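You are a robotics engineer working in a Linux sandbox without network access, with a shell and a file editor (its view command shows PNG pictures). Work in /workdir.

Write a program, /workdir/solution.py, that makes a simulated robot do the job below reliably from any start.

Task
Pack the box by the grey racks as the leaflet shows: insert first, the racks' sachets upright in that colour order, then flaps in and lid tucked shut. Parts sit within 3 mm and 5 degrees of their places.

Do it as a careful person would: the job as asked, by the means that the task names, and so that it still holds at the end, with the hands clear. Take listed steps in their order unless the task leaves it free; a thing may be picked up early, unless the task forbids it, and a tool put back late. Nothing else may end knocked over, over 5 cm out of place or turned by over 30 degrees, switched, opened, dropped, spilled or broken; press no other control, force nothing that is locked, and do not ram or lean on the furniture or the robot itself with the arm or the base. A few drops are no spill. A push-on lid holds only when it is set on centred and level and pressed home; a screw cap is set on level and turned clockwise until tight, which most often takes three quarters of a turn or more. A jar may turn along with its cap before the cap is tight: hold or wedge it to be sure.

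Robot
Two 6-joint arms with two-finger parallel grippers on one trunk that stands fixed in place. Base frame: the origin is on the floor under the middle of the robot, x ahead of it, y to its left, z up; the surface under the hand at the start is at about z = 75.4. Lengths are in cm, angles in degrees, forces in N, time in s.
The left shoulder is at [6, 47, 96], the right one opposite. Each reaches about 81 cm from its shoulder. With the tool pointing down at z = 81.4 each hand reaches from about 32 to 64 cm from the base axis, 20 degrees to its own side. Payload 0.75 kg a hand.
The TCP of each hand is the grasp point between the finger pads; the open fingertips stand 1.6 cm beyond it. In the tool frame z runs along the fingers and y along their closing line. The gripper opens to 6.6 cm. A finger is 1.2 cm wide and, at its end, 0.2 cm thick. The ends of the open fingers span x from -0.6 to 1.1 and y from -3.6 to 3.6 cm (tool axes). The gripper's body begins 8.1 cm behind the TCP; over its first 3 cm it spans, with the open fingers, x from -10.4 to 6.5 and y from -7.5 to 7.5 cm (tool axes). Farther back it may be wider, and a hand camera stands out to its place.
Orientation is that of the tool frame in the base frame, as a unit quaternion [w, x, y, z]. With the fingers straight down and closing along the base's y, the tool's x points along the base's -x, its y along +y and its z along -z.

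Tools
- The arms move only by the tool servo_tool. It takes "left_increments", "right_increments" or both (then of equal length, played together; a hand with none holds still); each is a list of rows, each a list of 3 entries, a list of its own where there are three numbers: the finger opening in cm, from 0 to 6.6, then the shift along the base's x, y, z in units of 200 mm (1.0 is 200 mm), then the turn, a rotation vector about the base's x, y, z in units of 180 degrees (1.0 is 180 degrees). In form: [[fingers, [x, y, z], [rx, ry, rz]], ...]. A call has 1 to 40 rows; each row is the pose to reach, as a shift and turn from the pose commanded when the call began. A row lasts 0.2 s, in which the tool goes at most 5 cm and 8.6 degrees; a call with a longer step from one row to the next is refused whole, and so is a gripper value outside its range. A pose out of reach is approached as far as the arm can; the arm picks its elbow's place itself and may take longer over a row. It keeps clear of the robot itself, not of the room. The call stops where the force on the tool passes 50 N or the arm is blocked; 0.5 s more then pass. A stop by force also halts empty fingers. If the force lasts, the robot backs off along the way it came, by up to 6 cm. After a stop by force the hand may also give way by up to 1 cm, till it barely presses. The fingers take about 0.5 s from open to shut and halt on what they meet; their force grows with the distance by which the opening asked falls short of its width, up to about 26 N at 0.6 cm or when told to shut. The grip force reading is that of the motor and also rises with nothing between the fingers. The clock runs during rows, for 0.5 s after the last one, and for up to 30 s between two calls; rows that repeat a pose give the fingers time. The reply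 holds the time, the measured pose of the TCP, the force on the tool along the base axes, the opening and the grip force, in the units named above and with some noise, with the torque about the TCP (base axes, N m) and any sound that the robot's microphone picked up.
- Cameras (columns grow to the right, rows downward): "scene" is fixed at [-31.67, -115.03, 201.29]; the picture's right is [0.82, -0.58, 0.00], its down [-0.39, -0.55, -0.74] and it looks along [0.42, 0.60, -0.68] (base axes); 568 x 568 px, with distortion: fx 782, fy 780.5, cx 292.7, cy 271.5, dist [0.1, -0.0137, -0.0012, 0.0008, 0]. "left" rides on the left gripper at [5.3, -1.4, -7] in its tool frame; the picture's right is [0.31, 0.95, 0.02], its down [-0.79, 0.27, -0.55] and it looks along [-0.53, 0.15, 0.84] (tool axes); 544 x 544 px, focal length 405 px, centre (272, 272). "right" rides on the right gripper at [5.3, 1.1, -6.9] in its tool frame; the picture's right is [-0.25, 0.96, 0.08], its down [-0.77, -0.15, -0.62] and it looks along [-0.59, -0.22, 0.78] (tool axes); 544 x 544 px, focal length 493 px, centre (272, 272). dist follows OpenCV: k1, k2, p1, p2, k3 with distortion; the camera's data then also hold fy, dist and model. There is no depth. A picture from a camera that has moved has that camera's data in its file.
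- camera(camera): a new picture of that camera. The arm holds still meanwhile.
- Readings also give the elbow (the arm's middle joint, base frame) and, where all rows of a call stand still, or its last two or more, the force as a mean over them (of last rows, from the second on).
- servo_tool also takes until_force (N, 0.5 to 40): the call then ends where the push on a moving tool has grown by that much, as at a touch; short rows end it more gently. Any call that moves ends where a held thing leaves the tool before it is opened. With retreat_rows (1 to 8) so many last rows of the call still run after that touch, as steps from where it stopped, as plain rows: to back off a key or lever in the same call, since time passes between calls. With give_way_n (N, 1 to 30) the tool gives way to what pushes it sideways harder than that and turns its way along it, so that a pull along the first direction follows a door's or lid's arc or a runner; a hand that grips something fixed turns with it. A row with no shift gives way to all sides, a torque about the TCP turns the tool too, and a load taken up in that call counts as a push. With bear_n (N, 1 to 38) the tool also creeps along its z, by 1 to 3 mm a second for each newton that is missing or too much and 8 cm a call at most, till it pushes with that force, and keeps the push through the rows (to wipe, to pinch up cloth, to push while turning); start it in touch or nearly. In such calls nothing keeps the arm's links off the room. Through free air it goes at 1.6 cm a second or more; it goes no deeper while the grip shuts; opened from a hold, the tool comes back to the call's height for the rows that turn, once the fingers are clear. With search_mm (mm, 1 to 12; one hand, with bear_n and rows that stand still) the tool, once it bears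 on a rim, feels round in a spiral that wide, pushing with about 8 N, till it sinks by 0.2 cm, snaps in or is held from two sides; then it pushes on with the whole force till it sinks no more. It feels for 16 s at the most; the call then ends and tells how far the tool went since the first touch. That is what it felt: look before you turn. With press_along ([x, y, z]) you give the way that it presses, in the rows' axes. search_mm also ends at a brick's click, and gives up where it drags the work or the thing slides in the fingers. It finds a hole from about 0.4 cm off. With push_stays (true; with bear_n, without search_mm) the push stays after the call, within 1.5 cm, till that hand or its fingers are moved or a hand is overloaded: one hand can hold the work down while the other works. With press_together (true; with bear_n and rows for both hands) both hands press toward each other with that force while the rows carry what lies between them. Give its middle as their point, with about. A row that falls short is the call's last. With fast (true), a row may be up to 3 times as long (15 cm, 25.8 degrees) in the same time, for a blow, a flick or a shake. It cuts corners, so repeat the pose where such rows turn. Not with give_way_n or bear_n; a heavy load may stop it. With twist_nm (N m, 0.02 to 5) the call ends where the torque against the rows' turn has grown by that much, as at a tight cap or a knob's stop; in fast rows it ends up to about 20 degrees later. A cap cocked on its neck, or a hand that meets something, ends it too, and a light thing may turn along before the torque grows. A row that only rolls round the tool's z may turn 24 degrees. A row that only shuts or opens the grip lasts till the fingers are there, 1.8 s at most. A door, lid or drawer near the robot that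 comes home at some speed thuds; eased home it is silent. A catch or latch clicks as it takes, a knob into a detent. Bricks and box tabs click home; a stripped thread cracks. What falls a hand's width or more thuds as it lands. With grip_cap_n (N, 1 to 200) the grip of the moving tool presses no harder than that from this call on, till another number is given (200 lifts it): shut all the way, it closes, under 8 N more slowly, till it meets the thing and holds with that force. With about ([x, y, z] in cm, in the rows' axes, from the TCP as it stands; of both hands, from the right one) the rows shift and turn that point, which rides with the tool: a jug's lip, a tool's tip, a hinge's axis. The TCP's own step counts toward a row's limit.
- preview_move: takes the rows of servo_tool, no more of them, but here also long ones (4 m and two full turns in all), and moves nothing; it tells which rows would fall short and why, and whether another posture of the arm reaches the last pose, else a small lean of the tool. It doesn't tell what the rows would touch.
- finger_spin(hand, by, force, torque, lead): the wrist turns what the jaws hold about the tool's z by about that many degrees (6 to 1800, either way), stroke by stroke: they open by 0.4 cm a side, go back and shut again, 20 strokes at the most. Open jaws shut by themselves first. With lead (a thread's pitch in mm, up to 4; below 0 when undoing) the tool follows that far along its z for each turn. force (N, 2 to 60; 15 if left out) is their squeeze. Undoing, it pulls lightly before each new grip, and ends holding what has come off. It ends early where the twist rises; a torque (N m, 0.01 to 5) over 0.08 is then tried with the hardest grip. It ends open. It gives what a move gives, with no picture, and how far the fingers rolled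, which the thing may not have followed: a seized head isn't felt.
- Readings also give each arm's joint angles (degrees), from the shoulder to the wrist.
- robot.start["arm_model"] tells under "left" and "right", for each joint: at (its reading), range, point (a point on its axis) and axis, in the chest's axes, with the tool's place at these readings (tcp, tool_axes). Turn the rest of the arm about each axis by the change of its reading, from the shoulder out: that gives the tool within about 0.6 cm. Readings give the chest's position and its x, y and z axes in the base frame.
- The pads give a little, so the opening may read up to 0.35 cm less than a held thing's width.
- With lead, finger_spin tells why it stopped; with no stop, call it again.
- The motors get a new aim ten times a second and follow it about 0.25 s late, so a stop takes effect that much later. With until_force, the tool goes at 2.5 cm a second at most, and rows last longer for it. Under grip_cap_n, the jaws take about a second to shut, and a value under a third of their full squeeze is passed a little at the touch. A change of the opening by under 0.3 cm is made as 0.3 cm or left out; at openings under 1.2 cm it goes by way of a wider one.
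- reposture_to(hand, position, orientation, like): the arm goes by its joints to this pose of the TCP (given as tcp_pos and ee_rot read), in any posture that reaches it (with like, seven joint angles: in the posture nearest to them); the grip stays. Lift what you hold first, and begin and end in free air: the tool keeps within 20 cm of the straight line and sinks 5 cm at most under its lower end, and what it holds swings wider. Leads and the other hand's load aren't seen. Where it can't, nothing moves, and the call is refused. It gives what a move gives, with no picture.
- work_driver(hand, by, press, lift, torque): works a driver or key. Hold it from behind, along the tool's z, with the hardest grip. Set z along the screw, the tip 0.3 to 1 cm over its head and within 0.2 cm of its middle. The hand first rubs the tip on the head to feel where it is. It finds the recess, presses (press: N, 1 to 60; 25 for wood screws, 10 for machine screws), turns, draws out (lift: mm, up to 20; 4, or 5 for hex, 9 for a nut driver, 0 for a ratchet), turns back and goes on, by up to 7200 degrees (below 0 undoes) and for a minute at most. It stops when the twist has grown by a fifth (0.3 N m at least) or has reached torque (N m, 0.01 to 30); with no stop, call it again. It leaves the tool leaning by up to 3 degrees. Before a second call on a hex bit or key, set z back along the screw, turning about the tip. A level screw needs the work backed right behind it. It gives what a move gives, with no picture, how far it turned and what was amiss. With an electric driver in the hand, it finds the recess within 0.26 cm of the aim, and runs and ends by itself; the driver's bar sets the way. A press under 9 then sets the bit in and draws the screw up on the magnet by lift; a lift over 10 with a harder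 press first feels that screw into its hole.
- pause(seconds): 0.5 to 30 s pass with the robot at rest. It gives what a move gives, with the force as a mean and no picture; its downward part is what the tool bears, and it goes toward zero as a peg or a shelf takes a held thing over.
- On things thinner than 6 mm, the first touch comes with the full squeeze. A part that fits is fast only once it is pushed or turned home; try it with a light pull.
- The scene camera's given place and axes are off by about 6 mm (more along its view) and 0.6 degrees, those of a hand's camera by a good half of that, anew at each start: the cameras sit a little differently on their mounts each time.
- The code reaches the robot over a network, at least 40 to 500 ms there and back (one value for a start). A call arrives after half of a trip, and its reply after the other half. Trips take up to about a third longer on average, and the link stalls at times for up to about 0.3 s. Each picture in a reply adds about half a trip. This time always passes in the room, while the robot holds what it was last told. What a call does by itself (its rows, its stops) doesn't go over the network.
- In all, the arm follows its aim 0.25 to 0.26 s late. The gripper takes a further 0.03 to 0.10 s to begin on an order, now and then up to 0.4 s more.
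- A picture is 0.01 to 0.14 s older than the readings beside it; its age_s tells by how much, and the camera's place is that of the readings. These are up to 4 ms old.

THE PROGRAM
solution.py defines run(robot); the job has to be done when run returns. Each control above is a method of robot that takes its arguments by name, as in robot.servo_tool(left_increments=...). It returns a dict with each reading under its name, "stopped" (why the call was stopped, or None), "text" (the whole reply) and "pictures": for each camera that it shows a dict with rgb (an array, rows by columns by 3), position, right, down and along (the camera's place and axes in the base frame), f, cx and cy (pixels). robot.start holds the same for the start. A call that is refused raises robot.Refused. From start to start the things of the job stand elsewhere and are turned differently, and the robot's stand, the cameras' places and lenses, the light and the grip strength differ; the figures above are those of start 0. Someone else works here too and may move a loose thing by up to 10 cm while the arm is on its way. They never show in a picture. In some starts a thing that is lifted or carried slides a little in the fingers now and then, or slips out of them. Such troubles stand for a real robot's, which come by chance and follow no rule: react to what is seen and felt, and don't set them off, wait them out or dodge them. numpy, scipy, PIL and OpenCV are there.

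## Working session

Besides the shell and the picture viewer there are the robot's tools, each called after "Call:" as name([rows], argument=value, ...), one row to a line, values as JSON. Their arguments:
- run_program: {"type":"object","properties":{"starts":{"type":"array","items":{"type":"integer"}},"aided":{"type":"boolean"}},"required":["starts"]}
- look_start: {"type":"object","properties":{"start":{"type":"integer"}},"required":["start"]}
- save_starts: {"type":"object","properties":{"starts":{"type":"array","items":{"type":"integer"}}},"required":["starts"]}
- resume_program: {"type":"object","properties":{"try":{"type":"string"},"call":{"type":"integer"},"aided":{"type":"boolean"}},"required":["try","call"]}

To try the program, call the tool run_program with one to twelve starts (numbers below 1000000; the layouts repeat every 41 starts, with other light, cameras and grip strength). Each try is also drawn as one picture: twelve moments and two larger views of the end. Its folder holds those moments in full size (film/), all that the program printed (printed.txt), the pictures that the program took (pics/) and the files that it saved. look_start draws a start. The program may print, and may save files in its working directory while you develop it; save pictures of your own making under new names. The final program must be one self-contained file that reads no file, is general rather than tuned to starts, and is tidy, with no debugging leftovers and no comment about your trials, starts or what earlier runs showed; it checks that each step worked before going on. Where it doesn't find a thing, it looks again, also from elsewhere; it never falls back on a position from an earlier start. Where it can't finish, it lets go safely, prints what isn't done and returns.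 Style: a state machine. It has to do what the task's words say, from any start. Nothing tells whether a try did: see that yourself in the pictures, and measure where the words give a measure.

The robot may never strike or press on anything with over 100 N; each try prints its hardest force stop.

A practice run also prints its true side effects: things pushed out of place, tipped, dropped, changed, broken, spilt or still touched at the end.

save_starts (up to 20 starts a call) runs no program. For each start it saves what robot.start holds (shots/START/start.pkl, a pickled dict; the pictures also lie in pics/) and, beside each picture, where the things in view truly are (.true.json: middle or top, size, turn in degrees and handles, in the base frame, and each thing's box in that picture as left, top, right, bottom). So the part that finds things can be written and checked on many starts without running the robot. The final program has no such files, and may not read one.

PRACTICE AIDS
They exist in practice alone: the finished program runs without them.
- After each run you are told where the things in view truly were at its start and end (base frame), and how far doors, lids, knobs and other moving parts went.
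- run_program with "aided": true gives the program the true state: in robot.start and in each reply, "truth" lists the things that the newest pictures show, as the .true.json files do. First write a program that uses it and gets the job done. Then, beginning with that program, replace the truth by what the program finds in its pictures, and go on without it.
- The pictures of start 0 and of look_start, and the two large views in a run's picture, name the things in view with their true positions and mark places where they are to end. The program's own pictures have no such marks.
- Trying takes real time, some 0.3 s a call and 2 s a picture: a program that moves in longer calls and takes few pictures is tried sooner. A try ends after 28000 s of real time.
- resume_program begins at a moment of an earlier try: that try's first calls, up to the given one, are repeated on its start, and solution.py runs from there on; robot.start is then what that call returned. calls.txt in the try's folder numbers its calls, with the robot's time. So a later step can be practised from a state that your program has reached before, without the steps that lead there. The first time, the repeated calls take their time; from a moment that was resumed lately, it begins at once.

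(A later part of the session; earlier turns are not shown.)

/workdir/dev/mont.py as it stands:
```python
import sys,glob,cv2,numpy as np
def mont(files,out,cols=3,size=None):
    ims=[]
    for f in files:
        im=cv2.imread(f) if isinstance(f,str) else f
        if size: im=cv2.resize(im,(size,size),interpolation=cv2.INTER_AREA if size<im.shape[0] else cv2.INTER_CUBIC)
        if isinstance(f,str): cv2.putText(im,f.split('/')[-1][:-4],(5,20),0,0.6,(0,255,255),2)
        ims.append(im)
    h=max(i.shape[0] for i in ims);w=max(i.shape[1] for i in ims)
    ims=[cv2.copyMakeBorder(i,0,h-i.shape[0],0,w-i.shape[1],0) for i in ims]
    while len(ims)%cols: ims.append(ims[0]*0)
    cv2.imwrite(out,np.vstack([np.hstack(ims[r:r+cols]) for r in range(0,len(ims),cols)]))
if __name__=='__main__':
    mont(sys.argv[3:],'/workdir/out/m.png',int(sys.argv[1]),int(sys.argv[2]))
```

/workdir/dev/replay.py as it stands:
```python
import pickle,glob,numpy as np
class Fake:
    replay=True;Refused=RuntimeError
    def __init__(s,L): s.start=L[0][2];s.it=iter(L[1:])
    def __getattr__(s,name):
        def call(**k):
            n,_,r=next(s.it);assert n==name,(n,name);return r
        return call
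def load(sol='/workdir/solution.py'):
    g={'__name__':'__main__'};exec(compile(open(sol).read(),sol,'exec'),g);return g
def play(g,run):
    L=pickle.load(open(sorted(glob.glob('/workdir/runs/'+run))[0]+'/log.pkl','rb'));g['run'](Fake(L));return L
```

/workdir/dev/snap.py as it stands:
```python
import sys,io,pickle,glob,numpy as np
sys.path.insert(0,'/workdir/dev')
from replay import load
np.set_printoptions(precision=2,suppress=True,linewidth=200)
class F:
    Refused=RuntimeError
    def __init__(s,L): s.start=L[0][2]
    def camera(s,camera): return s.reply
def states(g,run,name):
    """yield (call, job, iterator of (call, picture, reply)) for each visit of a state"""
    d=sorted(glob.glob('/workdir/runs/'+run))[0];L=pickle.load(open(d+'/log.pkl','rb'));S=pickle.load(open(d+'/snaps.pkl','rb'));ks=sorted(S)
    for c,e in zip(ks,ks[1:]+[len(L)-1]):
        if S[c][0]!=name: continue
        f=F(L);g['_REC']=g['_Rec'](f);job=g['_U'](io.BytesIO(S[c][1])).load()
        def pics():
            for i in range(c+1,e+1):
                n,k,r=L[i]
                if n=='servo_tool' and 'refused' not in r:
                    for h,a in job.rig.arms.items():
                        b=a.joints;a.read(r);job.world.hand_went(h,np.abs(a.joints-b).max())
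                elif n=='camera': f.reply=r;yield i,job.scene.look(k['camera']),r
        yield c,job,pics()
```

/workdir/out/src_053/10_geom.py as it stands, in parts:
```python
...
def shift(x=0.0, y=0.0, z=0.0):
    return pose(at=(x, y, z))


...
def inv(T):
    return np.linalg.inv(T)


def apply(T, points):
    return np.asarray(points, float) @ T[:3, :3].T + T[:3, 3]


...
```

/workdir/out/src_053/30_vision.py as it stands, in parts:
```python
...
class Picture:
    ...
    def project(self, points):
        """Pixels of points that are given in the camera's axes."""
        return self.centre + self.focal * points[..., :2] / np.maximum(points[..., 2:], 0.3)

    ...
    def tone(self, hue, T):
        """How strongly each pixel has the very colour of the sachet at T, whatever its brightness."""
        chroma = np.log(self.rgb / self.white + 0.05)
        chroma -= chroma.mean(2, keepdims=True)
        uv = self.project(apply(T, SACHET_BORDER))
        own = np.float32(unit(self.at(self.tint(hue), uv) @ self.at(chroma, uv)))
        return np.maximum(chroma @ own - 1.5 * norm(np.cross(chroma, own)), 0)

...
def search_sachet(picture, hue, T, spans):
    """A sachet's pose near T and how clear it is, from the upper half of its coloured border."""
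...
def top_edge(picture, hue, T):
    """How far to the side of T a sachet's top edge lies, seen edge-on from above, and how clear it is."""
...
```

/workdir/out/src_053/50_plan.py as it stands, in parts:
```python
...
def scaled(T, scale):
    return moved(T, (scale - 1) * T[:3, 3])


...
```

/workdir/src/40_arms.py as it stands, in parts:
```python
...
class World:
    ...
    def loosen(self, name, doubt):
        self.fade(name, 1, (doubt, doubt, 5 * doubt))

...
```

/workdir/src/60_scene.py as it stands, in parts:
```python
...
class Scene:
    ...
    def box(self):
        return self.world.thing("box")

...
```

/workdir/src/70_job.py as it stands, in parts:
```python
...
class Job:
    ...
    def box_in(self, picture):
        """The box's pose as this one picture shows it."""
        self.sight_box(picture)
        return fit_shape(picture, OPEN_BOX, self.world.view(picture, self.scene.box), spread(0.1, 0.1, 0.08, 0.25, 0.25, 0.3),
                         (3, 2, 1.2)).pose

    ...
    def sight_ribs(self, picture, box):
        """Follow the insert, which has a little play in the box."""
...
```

View /workdir/out/m.png

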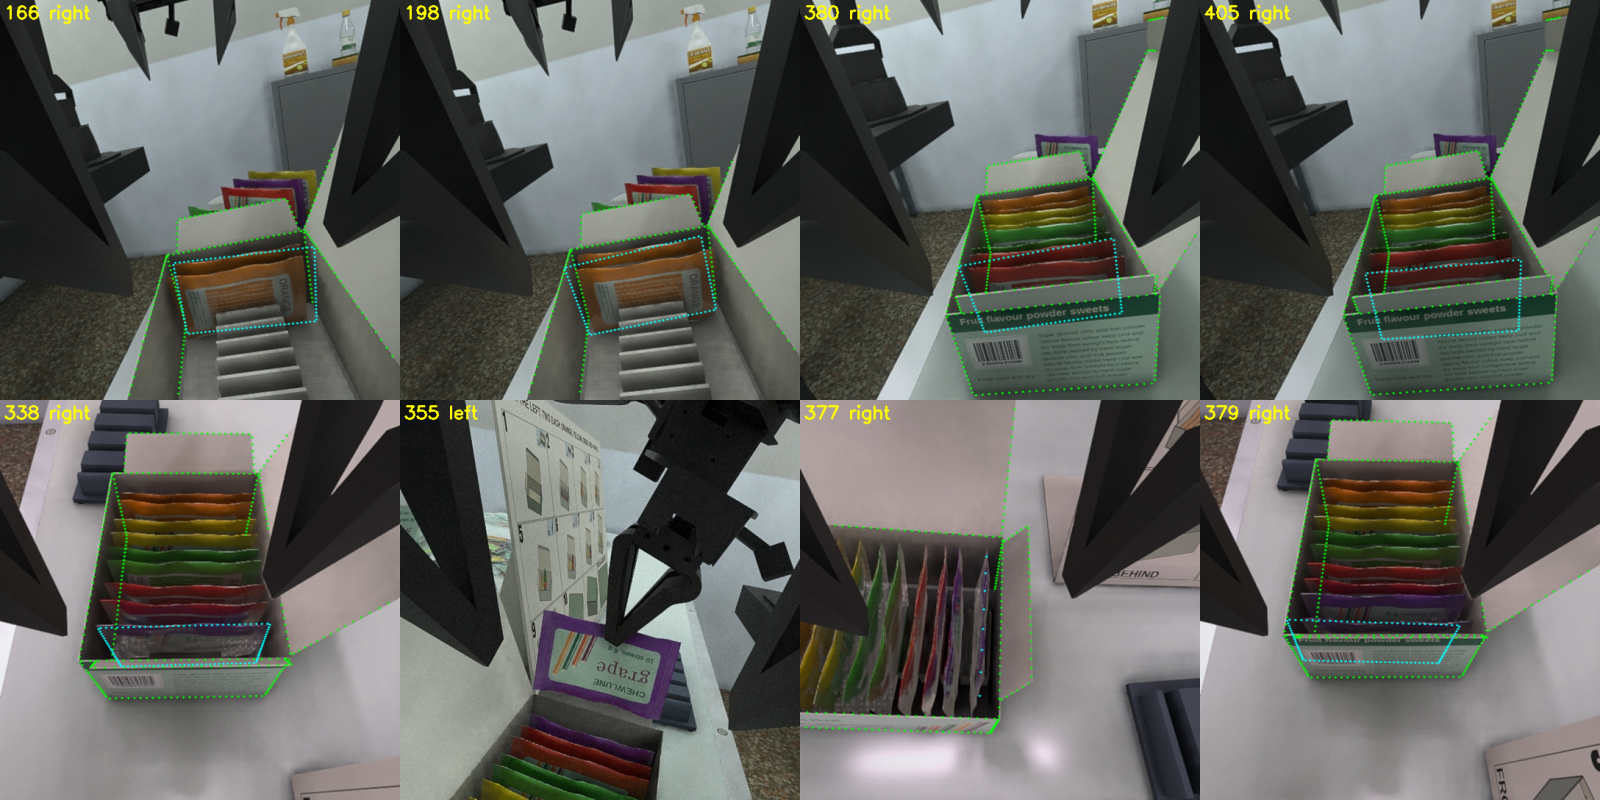

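```bash
cd /workdir && sed -n 1,125p src/30_vision.py
```

```text
# ---------------------------------------------------------------- pictures

class Picture:
    """A hand camera's picture, with the joint readings at which it was taken."""

    def __init__(self, raw, hand, joints):
        self.hand, self.joints = hand, joints
        self.rgb = cv2.GaussianBlur(np.asarray(raw["rgb"], np.float32), (0, 0), 0.8)
        self.log = np.log(self.rgb + 60)
        self.focal = raw["f"]
        self.centre = np.array([raw["cx"], raw["cy"]]) - 0.5
        self.free = np.ones(self.rgb.shape[:2], np.uint8)

    def project(self, points):
        """Pixels of points that are given in the camera's axes."""
        return self.centre + self.focal * points[..., :2] / np.maximum(points[..., 2:], 0.3)

    def cover(self, points, margin=6):
        """Ignore what lies behind the convex body with these corners."""
        hull = cv2.convexHull(np.rint(self.project(points)).astype(np.int32))
        cv2.fillConvexPoly(self.free, hull, 0)
        cv2.polylines(self.free, [hull], True, 0, 2 * margin)

    def without(self, *bodies):
        picture = copy.copy(self)
        picture.free = self.free.copy()
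        for points in bodies:
            picture.cover(points)
        return picture

    def at(self, image, uv):
        rows, columns = self.free.shape
        return image[np.rint(uv[..., 1]).astype(int).clip(0, rows - 1),
                     np.rint(uv[..., 0]).astype(int).clip(0, columns - 1)]

    def shows(self, uv):
        within = (uv > 3).all(-1) & (uv < np.array(self.free.shape[::-1]) - 4).all(-1)
        return within & (self.at(self.free, uv) > 0)

    def outline(self, shape, T):
        """Which of a shape's edge points are in view, their pixels and their normals."""
        points = apply(T, shape.points)
        uv = self.project(points)
        seen = self.shows(uv) & (points[:, 2] > 1)
        seen[seen] = ~shape.hides(shape.points[seen], inv(T)[:3, 3])
        tangent = unit(self.project(apply(T, (shape.points + 0.01 * shape.along)[seen])) - uv[seen])
        return seen, uv[seen], tangent[:, ::-1] * [1, -1]

    def edges_near(self, uv, normal, reach, length, darker=False):
        """Offsets and weights of the edges that cross each normal within reach."""
        steps = np.arange(-reach - 2.0, reach + 3)
        line = uv[:, None] + normal[:, None] * steps[:, None]
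        profile = 0
        for aside in np.linspace(-length, length, 5):
            grid = (line + aside * (normal[:, ::-1] * [-1, 1])[:, None]).astype(np.float32)
            profile = profile + cv2.remap(self.log, grid, None, cv2.INTER_LINEAR, borderMode=cv2.BORDER_REPLICATE) / 5
        change = profile[:, 2:] - profile[:, :-2]
        strength = norm(change) / np.sqrt(3)
        if darker:
            strength *= change.sum(-1) < 0
        before, here, after = strength[:, :-2], strength[:, 1:-1], strength[:, 2:]
        peak = (here > before) & (here >= after) & self.shows(line[:, 2:-2])
        offset = steps[2:-2] + peak * 0.5 * (before - after) / np.minimum(before - 2 * here + after, -1e-6)
        return offset, peak * here ** 3 / (here ** 3 + 0.025 ** 3) * (1 + 4 * np.minimum(here, 0.25))

    @cached_property
    def lines(self):
        """For each of eight directions, how clearly an edge that runs that way passes near each pixel."""
        dx, dy = (cv2.Sobel(self.log, -1, *order, scale=0.25) for order in ((1, 0), (0, 1)))
        maps = []
        for angle in np.arange(8) * np.pi / 8:
            c, s = float(np.cos(angle)), float(np.sin(angle))
            end = np.rint([5 * c, 5 * s]).astype(int)
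            kernel = cv2.line(np.zeros((11, 11), np.float32), (5 - end).tolist(), (5 + end).tolist(), 1)
            across = norm(cv2.filter2D(c * dy - s * dx, -1, kernel / kernel.sum()))
            along = cv2.filter2D(norm(c * dx + s * dy), -1, kernel / kernel.sum())
            clear = np.maximum(across - 1.5 * along, 0) * self.free
            near = cv2.dilate(clear / (clear + 0.03), cv2.getStructuringElement(cv2.MORPH_ELLIPSE, (9, 9)))
            maps.append(cv2.GaussianBlur(near, (0, 0), 3))
        return np.stack(maps, -1)

    @cached_property
    def white(self):
        """The colour of the picture's lighter half."""
        pixels = self.rgb[self.free > 0][::7]
        return np.median(pixels[pixels.sum(1) >= np.median(pixels.sum(1))], axis=0)

    @cached_property
    def hsv(self):
        return cv2.cvtColor(self.rgb / self.white, cv2.COLOR_RGB2HSV)

    @cached_property
    def vivid(self):
        _, saturation, value = cv2.split(self.hsv)
        return ramp(saturation, 0.15, 0.45) * ramp(saturation * value, 0.05, 0.15) * self.free

    @cached_property
    def dark(self):
        return ramp(self.hsv[..., 2], 0.6, 0.4) * (1 - self.vivid) * self.free

    def tone(self, hue, T):
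        """How strongly each pixel has the very colour of the sachet at T, whatever its brightness."""
        chroma = np.log(self.rgb / self.white + 0.05)
        chroma -= chroma.mean(2, keepdims=True)
        uv = self.project(apply(T, SACHET_BORDER))
        own = np.float32(unit(self.at(self.tint(hue), uv) @ self.at(chroma, uv)))
        return np.maximum(chroma @ own - 1.5 * norm(np.cross(chroma, own)), 0)

    def tint(self, hue):
        return self.vivid * ramp(np.abs(wrap(self.hsv[..., 0] - hue)), *hue_tolerance(hue))


def ramp(x, zero, one):
    return np.clip((x - zero) / (one - zero), 0, 1)


def hue_tolerance(hue):
    """Red, orange and yellow lie close together; green and purple have room."""
    return (22, 9) if abs(wrap(hue - 25)) < 50 else (45, 22)


@dataclass
class Fit:
    pose: np.ndarray      # of the shape, in the camera's axes
```

```bash
cd /workdir && cat > dev/an23.py <<'E'
from snap import *
from mont import mont
g=load();globals().update({k:v for k,v in g.items() if not k.startswith('__')})
ims=[];D=[]
for s in (82,86,90):
  for c,job,pics in states(g,f'054_start{s}','check_sachet'):
    try:
        sc,w,sa=job.scene,job.world,job.sachet;w.loosen('box',.1)
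        i,p0,r=next(pics);b0=job.box_in(p0);job.sight_ribs(p0,b0)
        seat=scaled(inv(sc.box)@job.seat(sa),1/w.scale);across,edge=top_edge(p0,sa.hue,b0@seat)
        i,p,r=next(pics);box=job.box_in(p)
    except (Trouble,StopIteration): continue
    t=g['_true_sachets']().get(sa.slot)
    if t is None: continue
    T,border=search_sachet(p,sa.hue,box@seat@shift(y=across),(0,0,.5,0,2,0))
    if s==86 and i in (166,198,380):
        uv=p.project(apply(T@shift(t[0]),[[4.62,0,-.6],[-4.62,0,-.6]]));tone=p.tone(sa.hue,T);cx,cy=np.rint(uv.mean(0)).astype(int)
        for im in ((p.rgb[...,::-1]*2).clip(0,255),np.dstack([tone*400]*3).clip(0,255)):
            im=np.ascontiguousarray(im,np.uint8)
            for u in uv: cv2.circle(im,tuple(np.rint(u).astype(int).tolist()),2,(0,255,0),-1)
            ims.append(cv2.resize(im[max(cy-60,0):cy+60,cx-140:cx+140][::-1,::-1],(700,300)))
cv2.imwrite('/workdir/out/m.png',np.vstack([np.hstack(ims[i:i+2]) for i in (0,2,4)]))
E
cd dev; python3 an23.py
```

```text
(no output)
```

View /workdir/out/m.png

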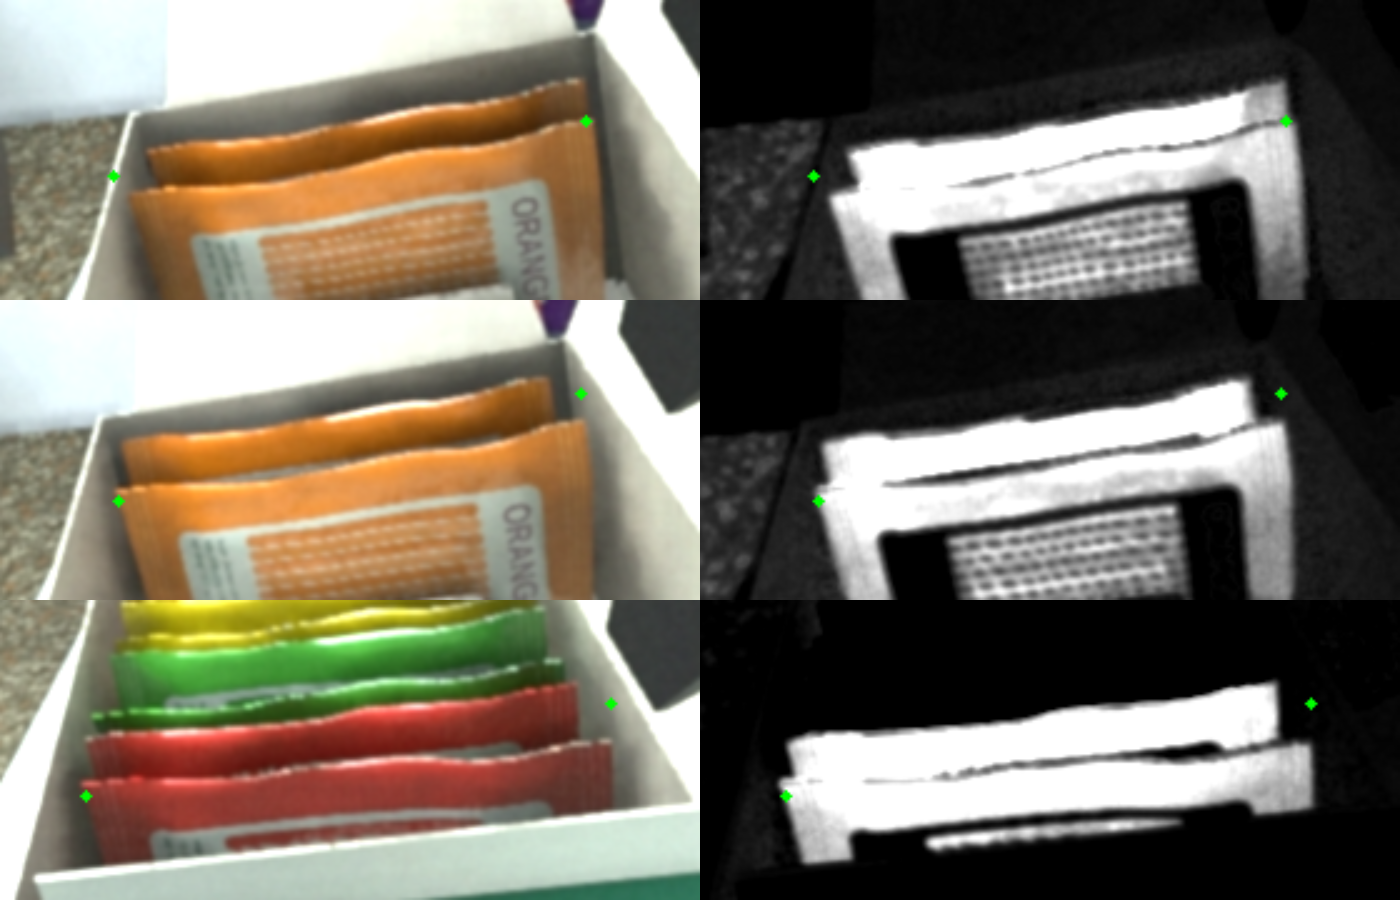

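```bash
cd /workdir && wc -l src/*.py && cat src/60_scene.py
```

```text
   97 src/10_geom.py
  164 src/20_shapes.py
  324 src/30_vision.py
  307 src/40_arms.py
  209 src/50_plan.py
  296 src/60_scene.py
  592 src/70_job.py
 1989 total


# ---------------------------------------------------------------- the scene

@dataclass
class Sighting:
    """A pose as a camera saw it, so that it gains from all that is learnt of the arm later."""
    hand: str
    joints: np.ndarray
    seen: np.ndarray


@dataclass(eq=False)
class Sachet:
    hand: str
    hue: float
    sighting: Sighting
    rack_slot: int
    colour: str = None
    slot: int = None
    status: str = "racked"        # then "held" and "packed", or "lost"
    offset: tuple = (0.0, 0.0)    # of its top edge from where it belongs, along and across the slot
    retaken: int = 0


OCTAHEDRON = 1.25 * np.vstack([np.eye(3), -np.eye(3)])


class Scene:
    """Knows where everything is, looks at it and takes the hands safely past it."""

    def __init__(self, rig):
        self.rig, self.world = rig, rig.world
        self.racks, self.sachets, self.known = {}, [], set()
        self.leaflet = self.insert_in_box = None
        self.loads = {hand: np.zeros((0, 4)) for hand in HANDS}
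        self.shapes = {"box": EMPTY_BOX, "insert": INSERT}
        self.lid = LID_OPEN

    @property
    def box(self):
        return self.world.thing("box")

    def in_box(self, T):
        return self.box @ scaled(T, self.world.scale)

    def where(self, sighting, height=0.0):
        """A sighting as an upright pose at this nominal height."""
        T = self.world.unview(sighting, sighting.seen)
        return pose((0, 0, yaw_of(T)), (*T[:2, 3], self.world.table + height * self.world.scale))

    def top_of(self, sachet):
        return self.where(sachet.sighting, RACK_FLOOR + SACHET_HEIGHT)

    def leaflet_foot(self):
        """The leaflet's pose and its own scale, which follows from its standing on the table."""
        eye, T = self.world.camera(self.leaflet)[:3, 3], self.world.unview(self.leaflet, self.leaflet.seen)
        stretch = (eye[2] - self.world.table) / (eye[2] - T[2, 3])
        return pose((0, 0, yaw_of(T)), eye + stretch * (T[:3, 3] - eye)), stretch * self.world.scale

    # -- what is in the way

    def leaflet_block(self):
        foot, scale = self.leaflet_foot()
        return block(foot @ rot_y(LEAFLET_LEAN), (0, -LEAFLET_Y * scale, 0), (4, LEAFLET_Y * scale, LEAFLET_TOP * scale))

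    def part_blocks(self, headroom=0.0):
        """The racks and the parts that stand outside the box."""
        blocks = [block(self.where(rack), (-4, -7.8, 0), (4, 7.8, 3)) for rack in self.racks.values()]
        blocks += [block(self.top_of(sachet), (-4.7, -0.3, -6), (4.7, 0.3, headroom))
                   for sachet in self.sachets if sachet.status == "racked"]
        if "insert" in self.known:
            blocks.append(block(self.world.thing("insert"), (-5, -6.8, 0), (5, 6.8, 2.8 + headroom)))
        return blocks

    def hand_blocks(self, hand):
        return [block(shift(*ball[:3]), (0, 0, 0), (0, 0, 0), ball[3] + 1)
                for ball in placed(self.world.hand(hand), self.balls(hand))]

    def obstacles(self, hand):
        scale, table = self.world.scale, block(shift(z=self.world.table), (0, -90, -9), (90, 90, 0))
        blocks = self.part_blocks() + self.hand_blocks(OTHER[hand]) + [table]
        if self.leaflet:
            blocks.append(self.leaflet_block())
        if "box" in self.known:
            blocks += [block(self.box, scale * np.array([-5.3, -8.2, 0]), scale * np.array([5.3, 8.2, 8.8])),
                       lid_block(self.box, scale, self.lid)]
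        else:
            blocks.append(block(shift(z=self.world.table), (28, -20, 0), (70, 25, 18)))
        return blocks

    def balls(self, hand):
        return np.vstack([hand_balls(self.rig.arms[hand].width), self.loads[hand]])

    def travel(self, hand, goal, *then, **how):
        """Take a hand to the goal by the clearest of several ways, then straight through further poses."""
        here, arm, balls, blocks = self.world.hand(hand), self.rig.arms[hand], self.balls(hand), self.obstacles(hand)
        pitch = -np.degrees(np.arcsin((here[2, 0] + goal[2, 0]) / 2))
        yaw = np.mean([wrap(yaw_of(T) + 50 * SIDE[hand]) for T in (here, goal)]) - 50 * SIDE[hand]
        middle = shift(*(here[:3, 3] + goal[:3, 3]) / 2) @ pointing(yaw, pitch)
        routes = [[middle, goal]]
        for rise, back in itertools.product((0, 4, 9, 15), (0, 6, 12)):
            top = max(here[2, 3], goal[2, 3]) + rise
            routes.append([moved(T, (x, 0, top - T[2, 3])) for T, x in ((here, 0), (middle, -back), (goal, 0))] + [goal])

        def cost(route):
            way = along([here] + route)
            room = clearance(np.array([placed(T, balls) for T in way]), blocks)
            return lack(room, 1.6).sum() + 0.03 * len(way) + 10 * lack(min(map(arm.slack_in_reach, way)), 0.7)

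        for route in sorted(routes, key=cost)[:4]:
            swept = np.vstack([placed(T, balls) for T in along([here] + route)])
            if clearance(swept, self.hand_blocks(OTHER[hand])) > -1.5 and self.rig.path(hand, route, 16) is not None:
                if cost(route) > 3: note('  TIGHT travel', hand, float(cost(route)))  #D
                return self.rig.move(hand, *route, *then, **how)
        raise Trouble(f"the {hand} hand finds no way")

    def park(self, hand):
        y = self.where(self.racks[hand])[1, 3] + SIDE[hand] * 8
        self.travel(hand, shift(25, y, 104) @ pointing(0, 0), opening=None if len(self.loads[hand]) else 6.6)

    # -- looking

    def aimed(self, hand, target, distance, heading, pitch):
        """The tool pose whose camera sees the target between the fingertips, along this heading."""
        eye = self.rig.arms[hand].mount[:3, 3]
        ray = unit([0.9, 0, 1.6] - eye)
        x, y, _ = apply(pointing(0, pitch), ray)
        turn = pointing(heading - np.degrees(np.arctan2(y, x)), pitch)
        return shift(*target - apply(turn, eye + distance * ray)) @ turn

    def face(self, hand, target, views, avoid=()):
        """Take the first of the views (distance, heading, pitch) that has room and is within reach."""
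        blocks, arm = self.obstacles(hand) + list(avoid), self.rig.arms[hand]
        poses = [self.aimed(hand, target, *view) for view in views]
        costs = [lack(clearance(placed(T, hand_balls(6.6)), blocks), 2) + lack(arm.slack_in_reach(T), 2) + 0.02 * i
                 for i, T in enumerate(poses)]
        if min(costs) > 2.5:
            raise Trouble(f"the {hand} hand has no room for a view")
        self.travel(hand, poses[np.argmin(costs)], opening=6.6)

    def look(self, hand):
        return self.past_other_hand(self.rig.look(hand))

    def past_other_hand(self, picture):
        other = OTHER[picture.hand]
        balls = placed(inv(self.world.camera(picture)) @ self.world.hand(other), hand_balls(self.rig.arms[other].width))
        return picture.without(*(ball[:3] + ball[3] * OCTAHEDRON for ball in balls if ball[2] > 2 * ball[3]))

    def spot(self, name, picture, reach=0.0, turn=40):
        """Learn a thing's place from a picture, searching within reach if it isn't where it was."""
        world, shape = self.world, self.shapes[name]
        if name == "box" and name in self.known and world.measure(name, picture, shape, 0.74 if reach else 0.6):
            return True
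        if not reach:
            return False
        fit, quality = search_shape(picture, shape, world.view(picture, world.thing(name)),
                                    (reach, reach, 0, 0, 0, turn), PAST_INSERT if name == "insert" else None)
        note('  search', name, float(quality))  #D
        if quality < 0.66:
            return False
        if name not in self.known or not world.measure(name, picture, shape, fit.support - 0.06, (3, 2, 1.2), fit.pose):
            world.put(name, world.unview(picture, fit.pose), 3)
            return name not in self.known or bool(world.measure(name, picture, shape, 0.66, (3, 2, 1.2), fit.pose))
        return True

    def locate(self, name, hand, distance=27, heading=0, pitch=-5):
        """Look at the box or the insert until it is where it was expected, in the middle of the picture."""
        height, misses = 7 if name == "box" else 1.5, 0
        for _ in range(6):
            before = self.world.thing(name)
            aside = [(0, 0), (0, 0), (0, 8), (0, -8), (-8, 0), (8, 0)][misses]
            views = itertools.product(distance + 7 * bool(misses) + np.array([0, 4, -3, 8]),
                                      heading - SIDE[hand] * np.array([0, 25, 50]), pitch + np.array([0, 10, 20, 30]))
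            self.face(hand, before[:3, 3] + (*aside, height), views)
            if not self.spot(name, self.look(hand), 12):
                misses += 1
            elif norm(gap(before, self.world.thing(name))[0]) < 2.5 and not misses:
                return self.world.thing(name)
            else:
                misses = 0
        raise Trouble(f"the {name} can't be seen")

    def find_rack(self, hand, slots=range(5)):
        """Look for a rack from the front, where its slots can be counted; they hold sachets in these slots."""
        spots = [(x, SIDE[hand] * y) for x, y in ((39, 21), (39, 31), (39, 10), (47, 21), (32, 21), (46, 32), (46, 10))]
        if hand in self.racks:
            spots.insert(0, self.where(self.racks[hand])[:2, 3])
        for x, y in spots:
            self.travel(hand, shift(x - 12, y, 106) @ pointing(0, -8), opening=6.6)
            picture = self.look(hand)
            below = self.world.view(picture, shift(x, y, self.world.table))
            seen, quality = search_rack(picture, below, (15, 12, 0, 0, 0, 45), slots)
            note('  rack', hand, float(quality))  #D
            if quality > 0.7:
                self.racks[hand] = Sighting(hand, picture.joints, seen)
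                return
        raise Trouble(f"the {hand} rack can't be found")

    def find(self, name, hands, guess):
        """Search for the box or the insert round a guess until two pictures agree."""
        world, turn = self.world, 180 if name == "box" else 90
        for aside, hand in itertools.product(((0, 0), (-6, 0), (6, 0), (0, 8), (0, -8)), hands):
            world.put(name, shift(*guess + (*aside, 0)), 3)
            self.park(OTHER[hand])
            for distance in (36, 30, 33):
                before = world.thing(name)
                views = itertools.product((distance, distance + 5), (0, -SIDE[hand] * 30), (-5, 8, 20))
                self.face(hand, before[:3, 3] + (0, 0, 5 if name == "box" else 1), views)
                if not self.spot(name, self.look(hand), 12, turn):
                    break
                by, turned = gap(before, world.thing(name))
                if distance != 36 and norm(by) < 2 and abs(wrap(turned[2], 2 * turn)) < 8:
                    self.known.add(name)
                    return hand
        raise Trouble(f"the {name} can't be found")

    def rack_views(self, hand, slots=range(5)):
        """The sachets that one view of a rack after the other shows, at a slant so that their faces are seen."""
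        for heading, pitch in ((55, 5), (70, 12), (40, 15)):
            rack = self.where(self.racks[hand])
            views = itertools.product((29, 33), yaw_of(rack) + SIDE[hand] * heading * np.array([-1, -0.7, 1]), [pitch])
            self.face(hand, rack[:3, 3] + (0, 0, 4), views)
            picture, found = self.look(hand), []
            seen, quality = search_rack(picture, self.world.view(picture, rack), (1.8, 1.2, 0, 0, 0, 5), slots)
            note('  rack', hand, float(quality), difference(self.world.view(picture, rack), seen))  #D
            if quality < 0.5:
                continue
            self.racks[hand] = Sighting(hand, picture.joints, seen)
            for slot, out in enumerate((0.5, 0, 0, 0, -0.5)):
                seat, spans = seen @ rack_seat(slot) @ shift(y=out), (2.7, 1.1 + abs(out), 0, 0, 0, 8)
                T, quality = max((search_sachet(picture, hue, seat, spans) for hue in HUES.values()), key=lambda m: m[1])
                hue, _ = hue_at(picture, apply(T, SACHET_BORDER))
                note('  sachet', hand, slot, float(quality), float(hue)); mark(picture, T)  #D
                if quality > 0.25:
                    found.append(Sachet(hand, hue, Sighting(hand, picture.joints, T), slot))
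            yield found

    def find_sachets(self, hand):
        for found in self.rack_views(hand):
            if len(found) == 5:
                return found
        raise Trouble(f"the {hand} rack doesn't show five sachets")

    def find_in_rack(self, wanted):
        """Look over a rack anew, in case it or its sachets have moved. Tells whether the wanted sachet is in it."""
        others = [s for s in self.sachets if s.hand == wanted.hand and s.status == "racked" and s is not wanted]
        slots = [sachet.rack_slot for sachet in others + [wanted]]
        self.find_rack(wanted.hand, slots)
        for found in self.rack_views(wanted.hand, slots):
            for sachet in others + [wanted]:
                alike = [seen for seen in found if abs(wrap(seen.hue - sachet.hue)) < 0.6 * hue_tolerance(sachet.hue)[0]]
                if alike:
                    seen = min(alike, key=lambda seen: abs(seen.rack_slot - sachet.rack_slot))
                    found.remove(seen)
                    sachet.sighting, sachet.rack_slot = seen.sighting, seen.rack_slot
            if alike:
                return True
        return False

    def view_leaflet(self, foot, point, heading, pitch):
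        views = [(distance, heading, pitch) for distance in (38, 34, 42)]
        self.face("right", apply(foot, on_leaflet(point * [0.8, 1] - [0, 5])), views)
        return self.look("right")

    def read_leaflet(self):
        """The colour order, from the icons in the corners of the leaflet's steps 3 to 7."""
        icons = np.array([[(1 - step % 4) * LEAFLET_CELL + 1.15, LEAFLET_ROWS[step // 4] - 1] for step in range(2, 7)])
        window, world = lattice(np.arange(-0.9, 1, 0.07), np.arange(-0.9, 1, 0.07), 0)[:, :2], self.world
        guess = shift(*self.where(self.racks["right"])[:3, 3] + (10, -10, 0))
        for aside, heading, pitch in ((0, 0, 35), (5, -10, 40), (-5, 10, 30), (0, -20, 35), (10, 0, 42), (-10, 0, 28)):
            picture, hues = self.view_leaflet(guess @ shift(y=aside), icons.mean(0), heading, pitch), {}
            fit, quality = search_shape(picture, LEAFLET, world.view(picture, guess), (7, 12, 3, 0, 0, 12), PAST_LEAFLET)
            note('  leaflet', float(quality)); mark(picture, fit.pose, LEAFLET)  #D
            if quality < 0.62:
                continue
            self.leaflet = Sighting("right", picture.joints, fit.pose)
            for looks_left in (3, 2, 1, 0):
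                for i, icon in enumerate(icons):
                    points = apply(fit.pose, on_leaflet(icon + window))
                    if fit.support > 0.62 and picture.shows(picture.project(points)).all():
                        hues.setdefault(i, icon_hue(picture, points))
                hidden = [icon for i, icon in enumerate(icons) if i not in hues]
                if not hidden or not looks_left:
                    break
                picture = self.view_leaflet(self.leaflet_foot()[0], hidden[0], heading, pitch)
                expected = world.view(picture, world.unview(self.leaflet, self.leaflet.seen))
                fit, _ = search_shape(picture, LEAFLET, expected, (0, 3, 3, 0, 0, 0), tries=3)
                note('  leaflet again', float(fit.support)); mark(picture, fit.pose, LEAFLET)  #D
            if not hidden:
                hues = [hues[i] for i in range(5)]
                order = name_colours(hues, 1)
                note('  icons', np.array(hues))  #D
                if all(abs(wrap(hue - HUES[name])) < 0.7 * hue_tolerance(hue)[0] for hue, name in zip(hues, order)):
                    return order
        raise Trouble("the leaflet can't be read")
```

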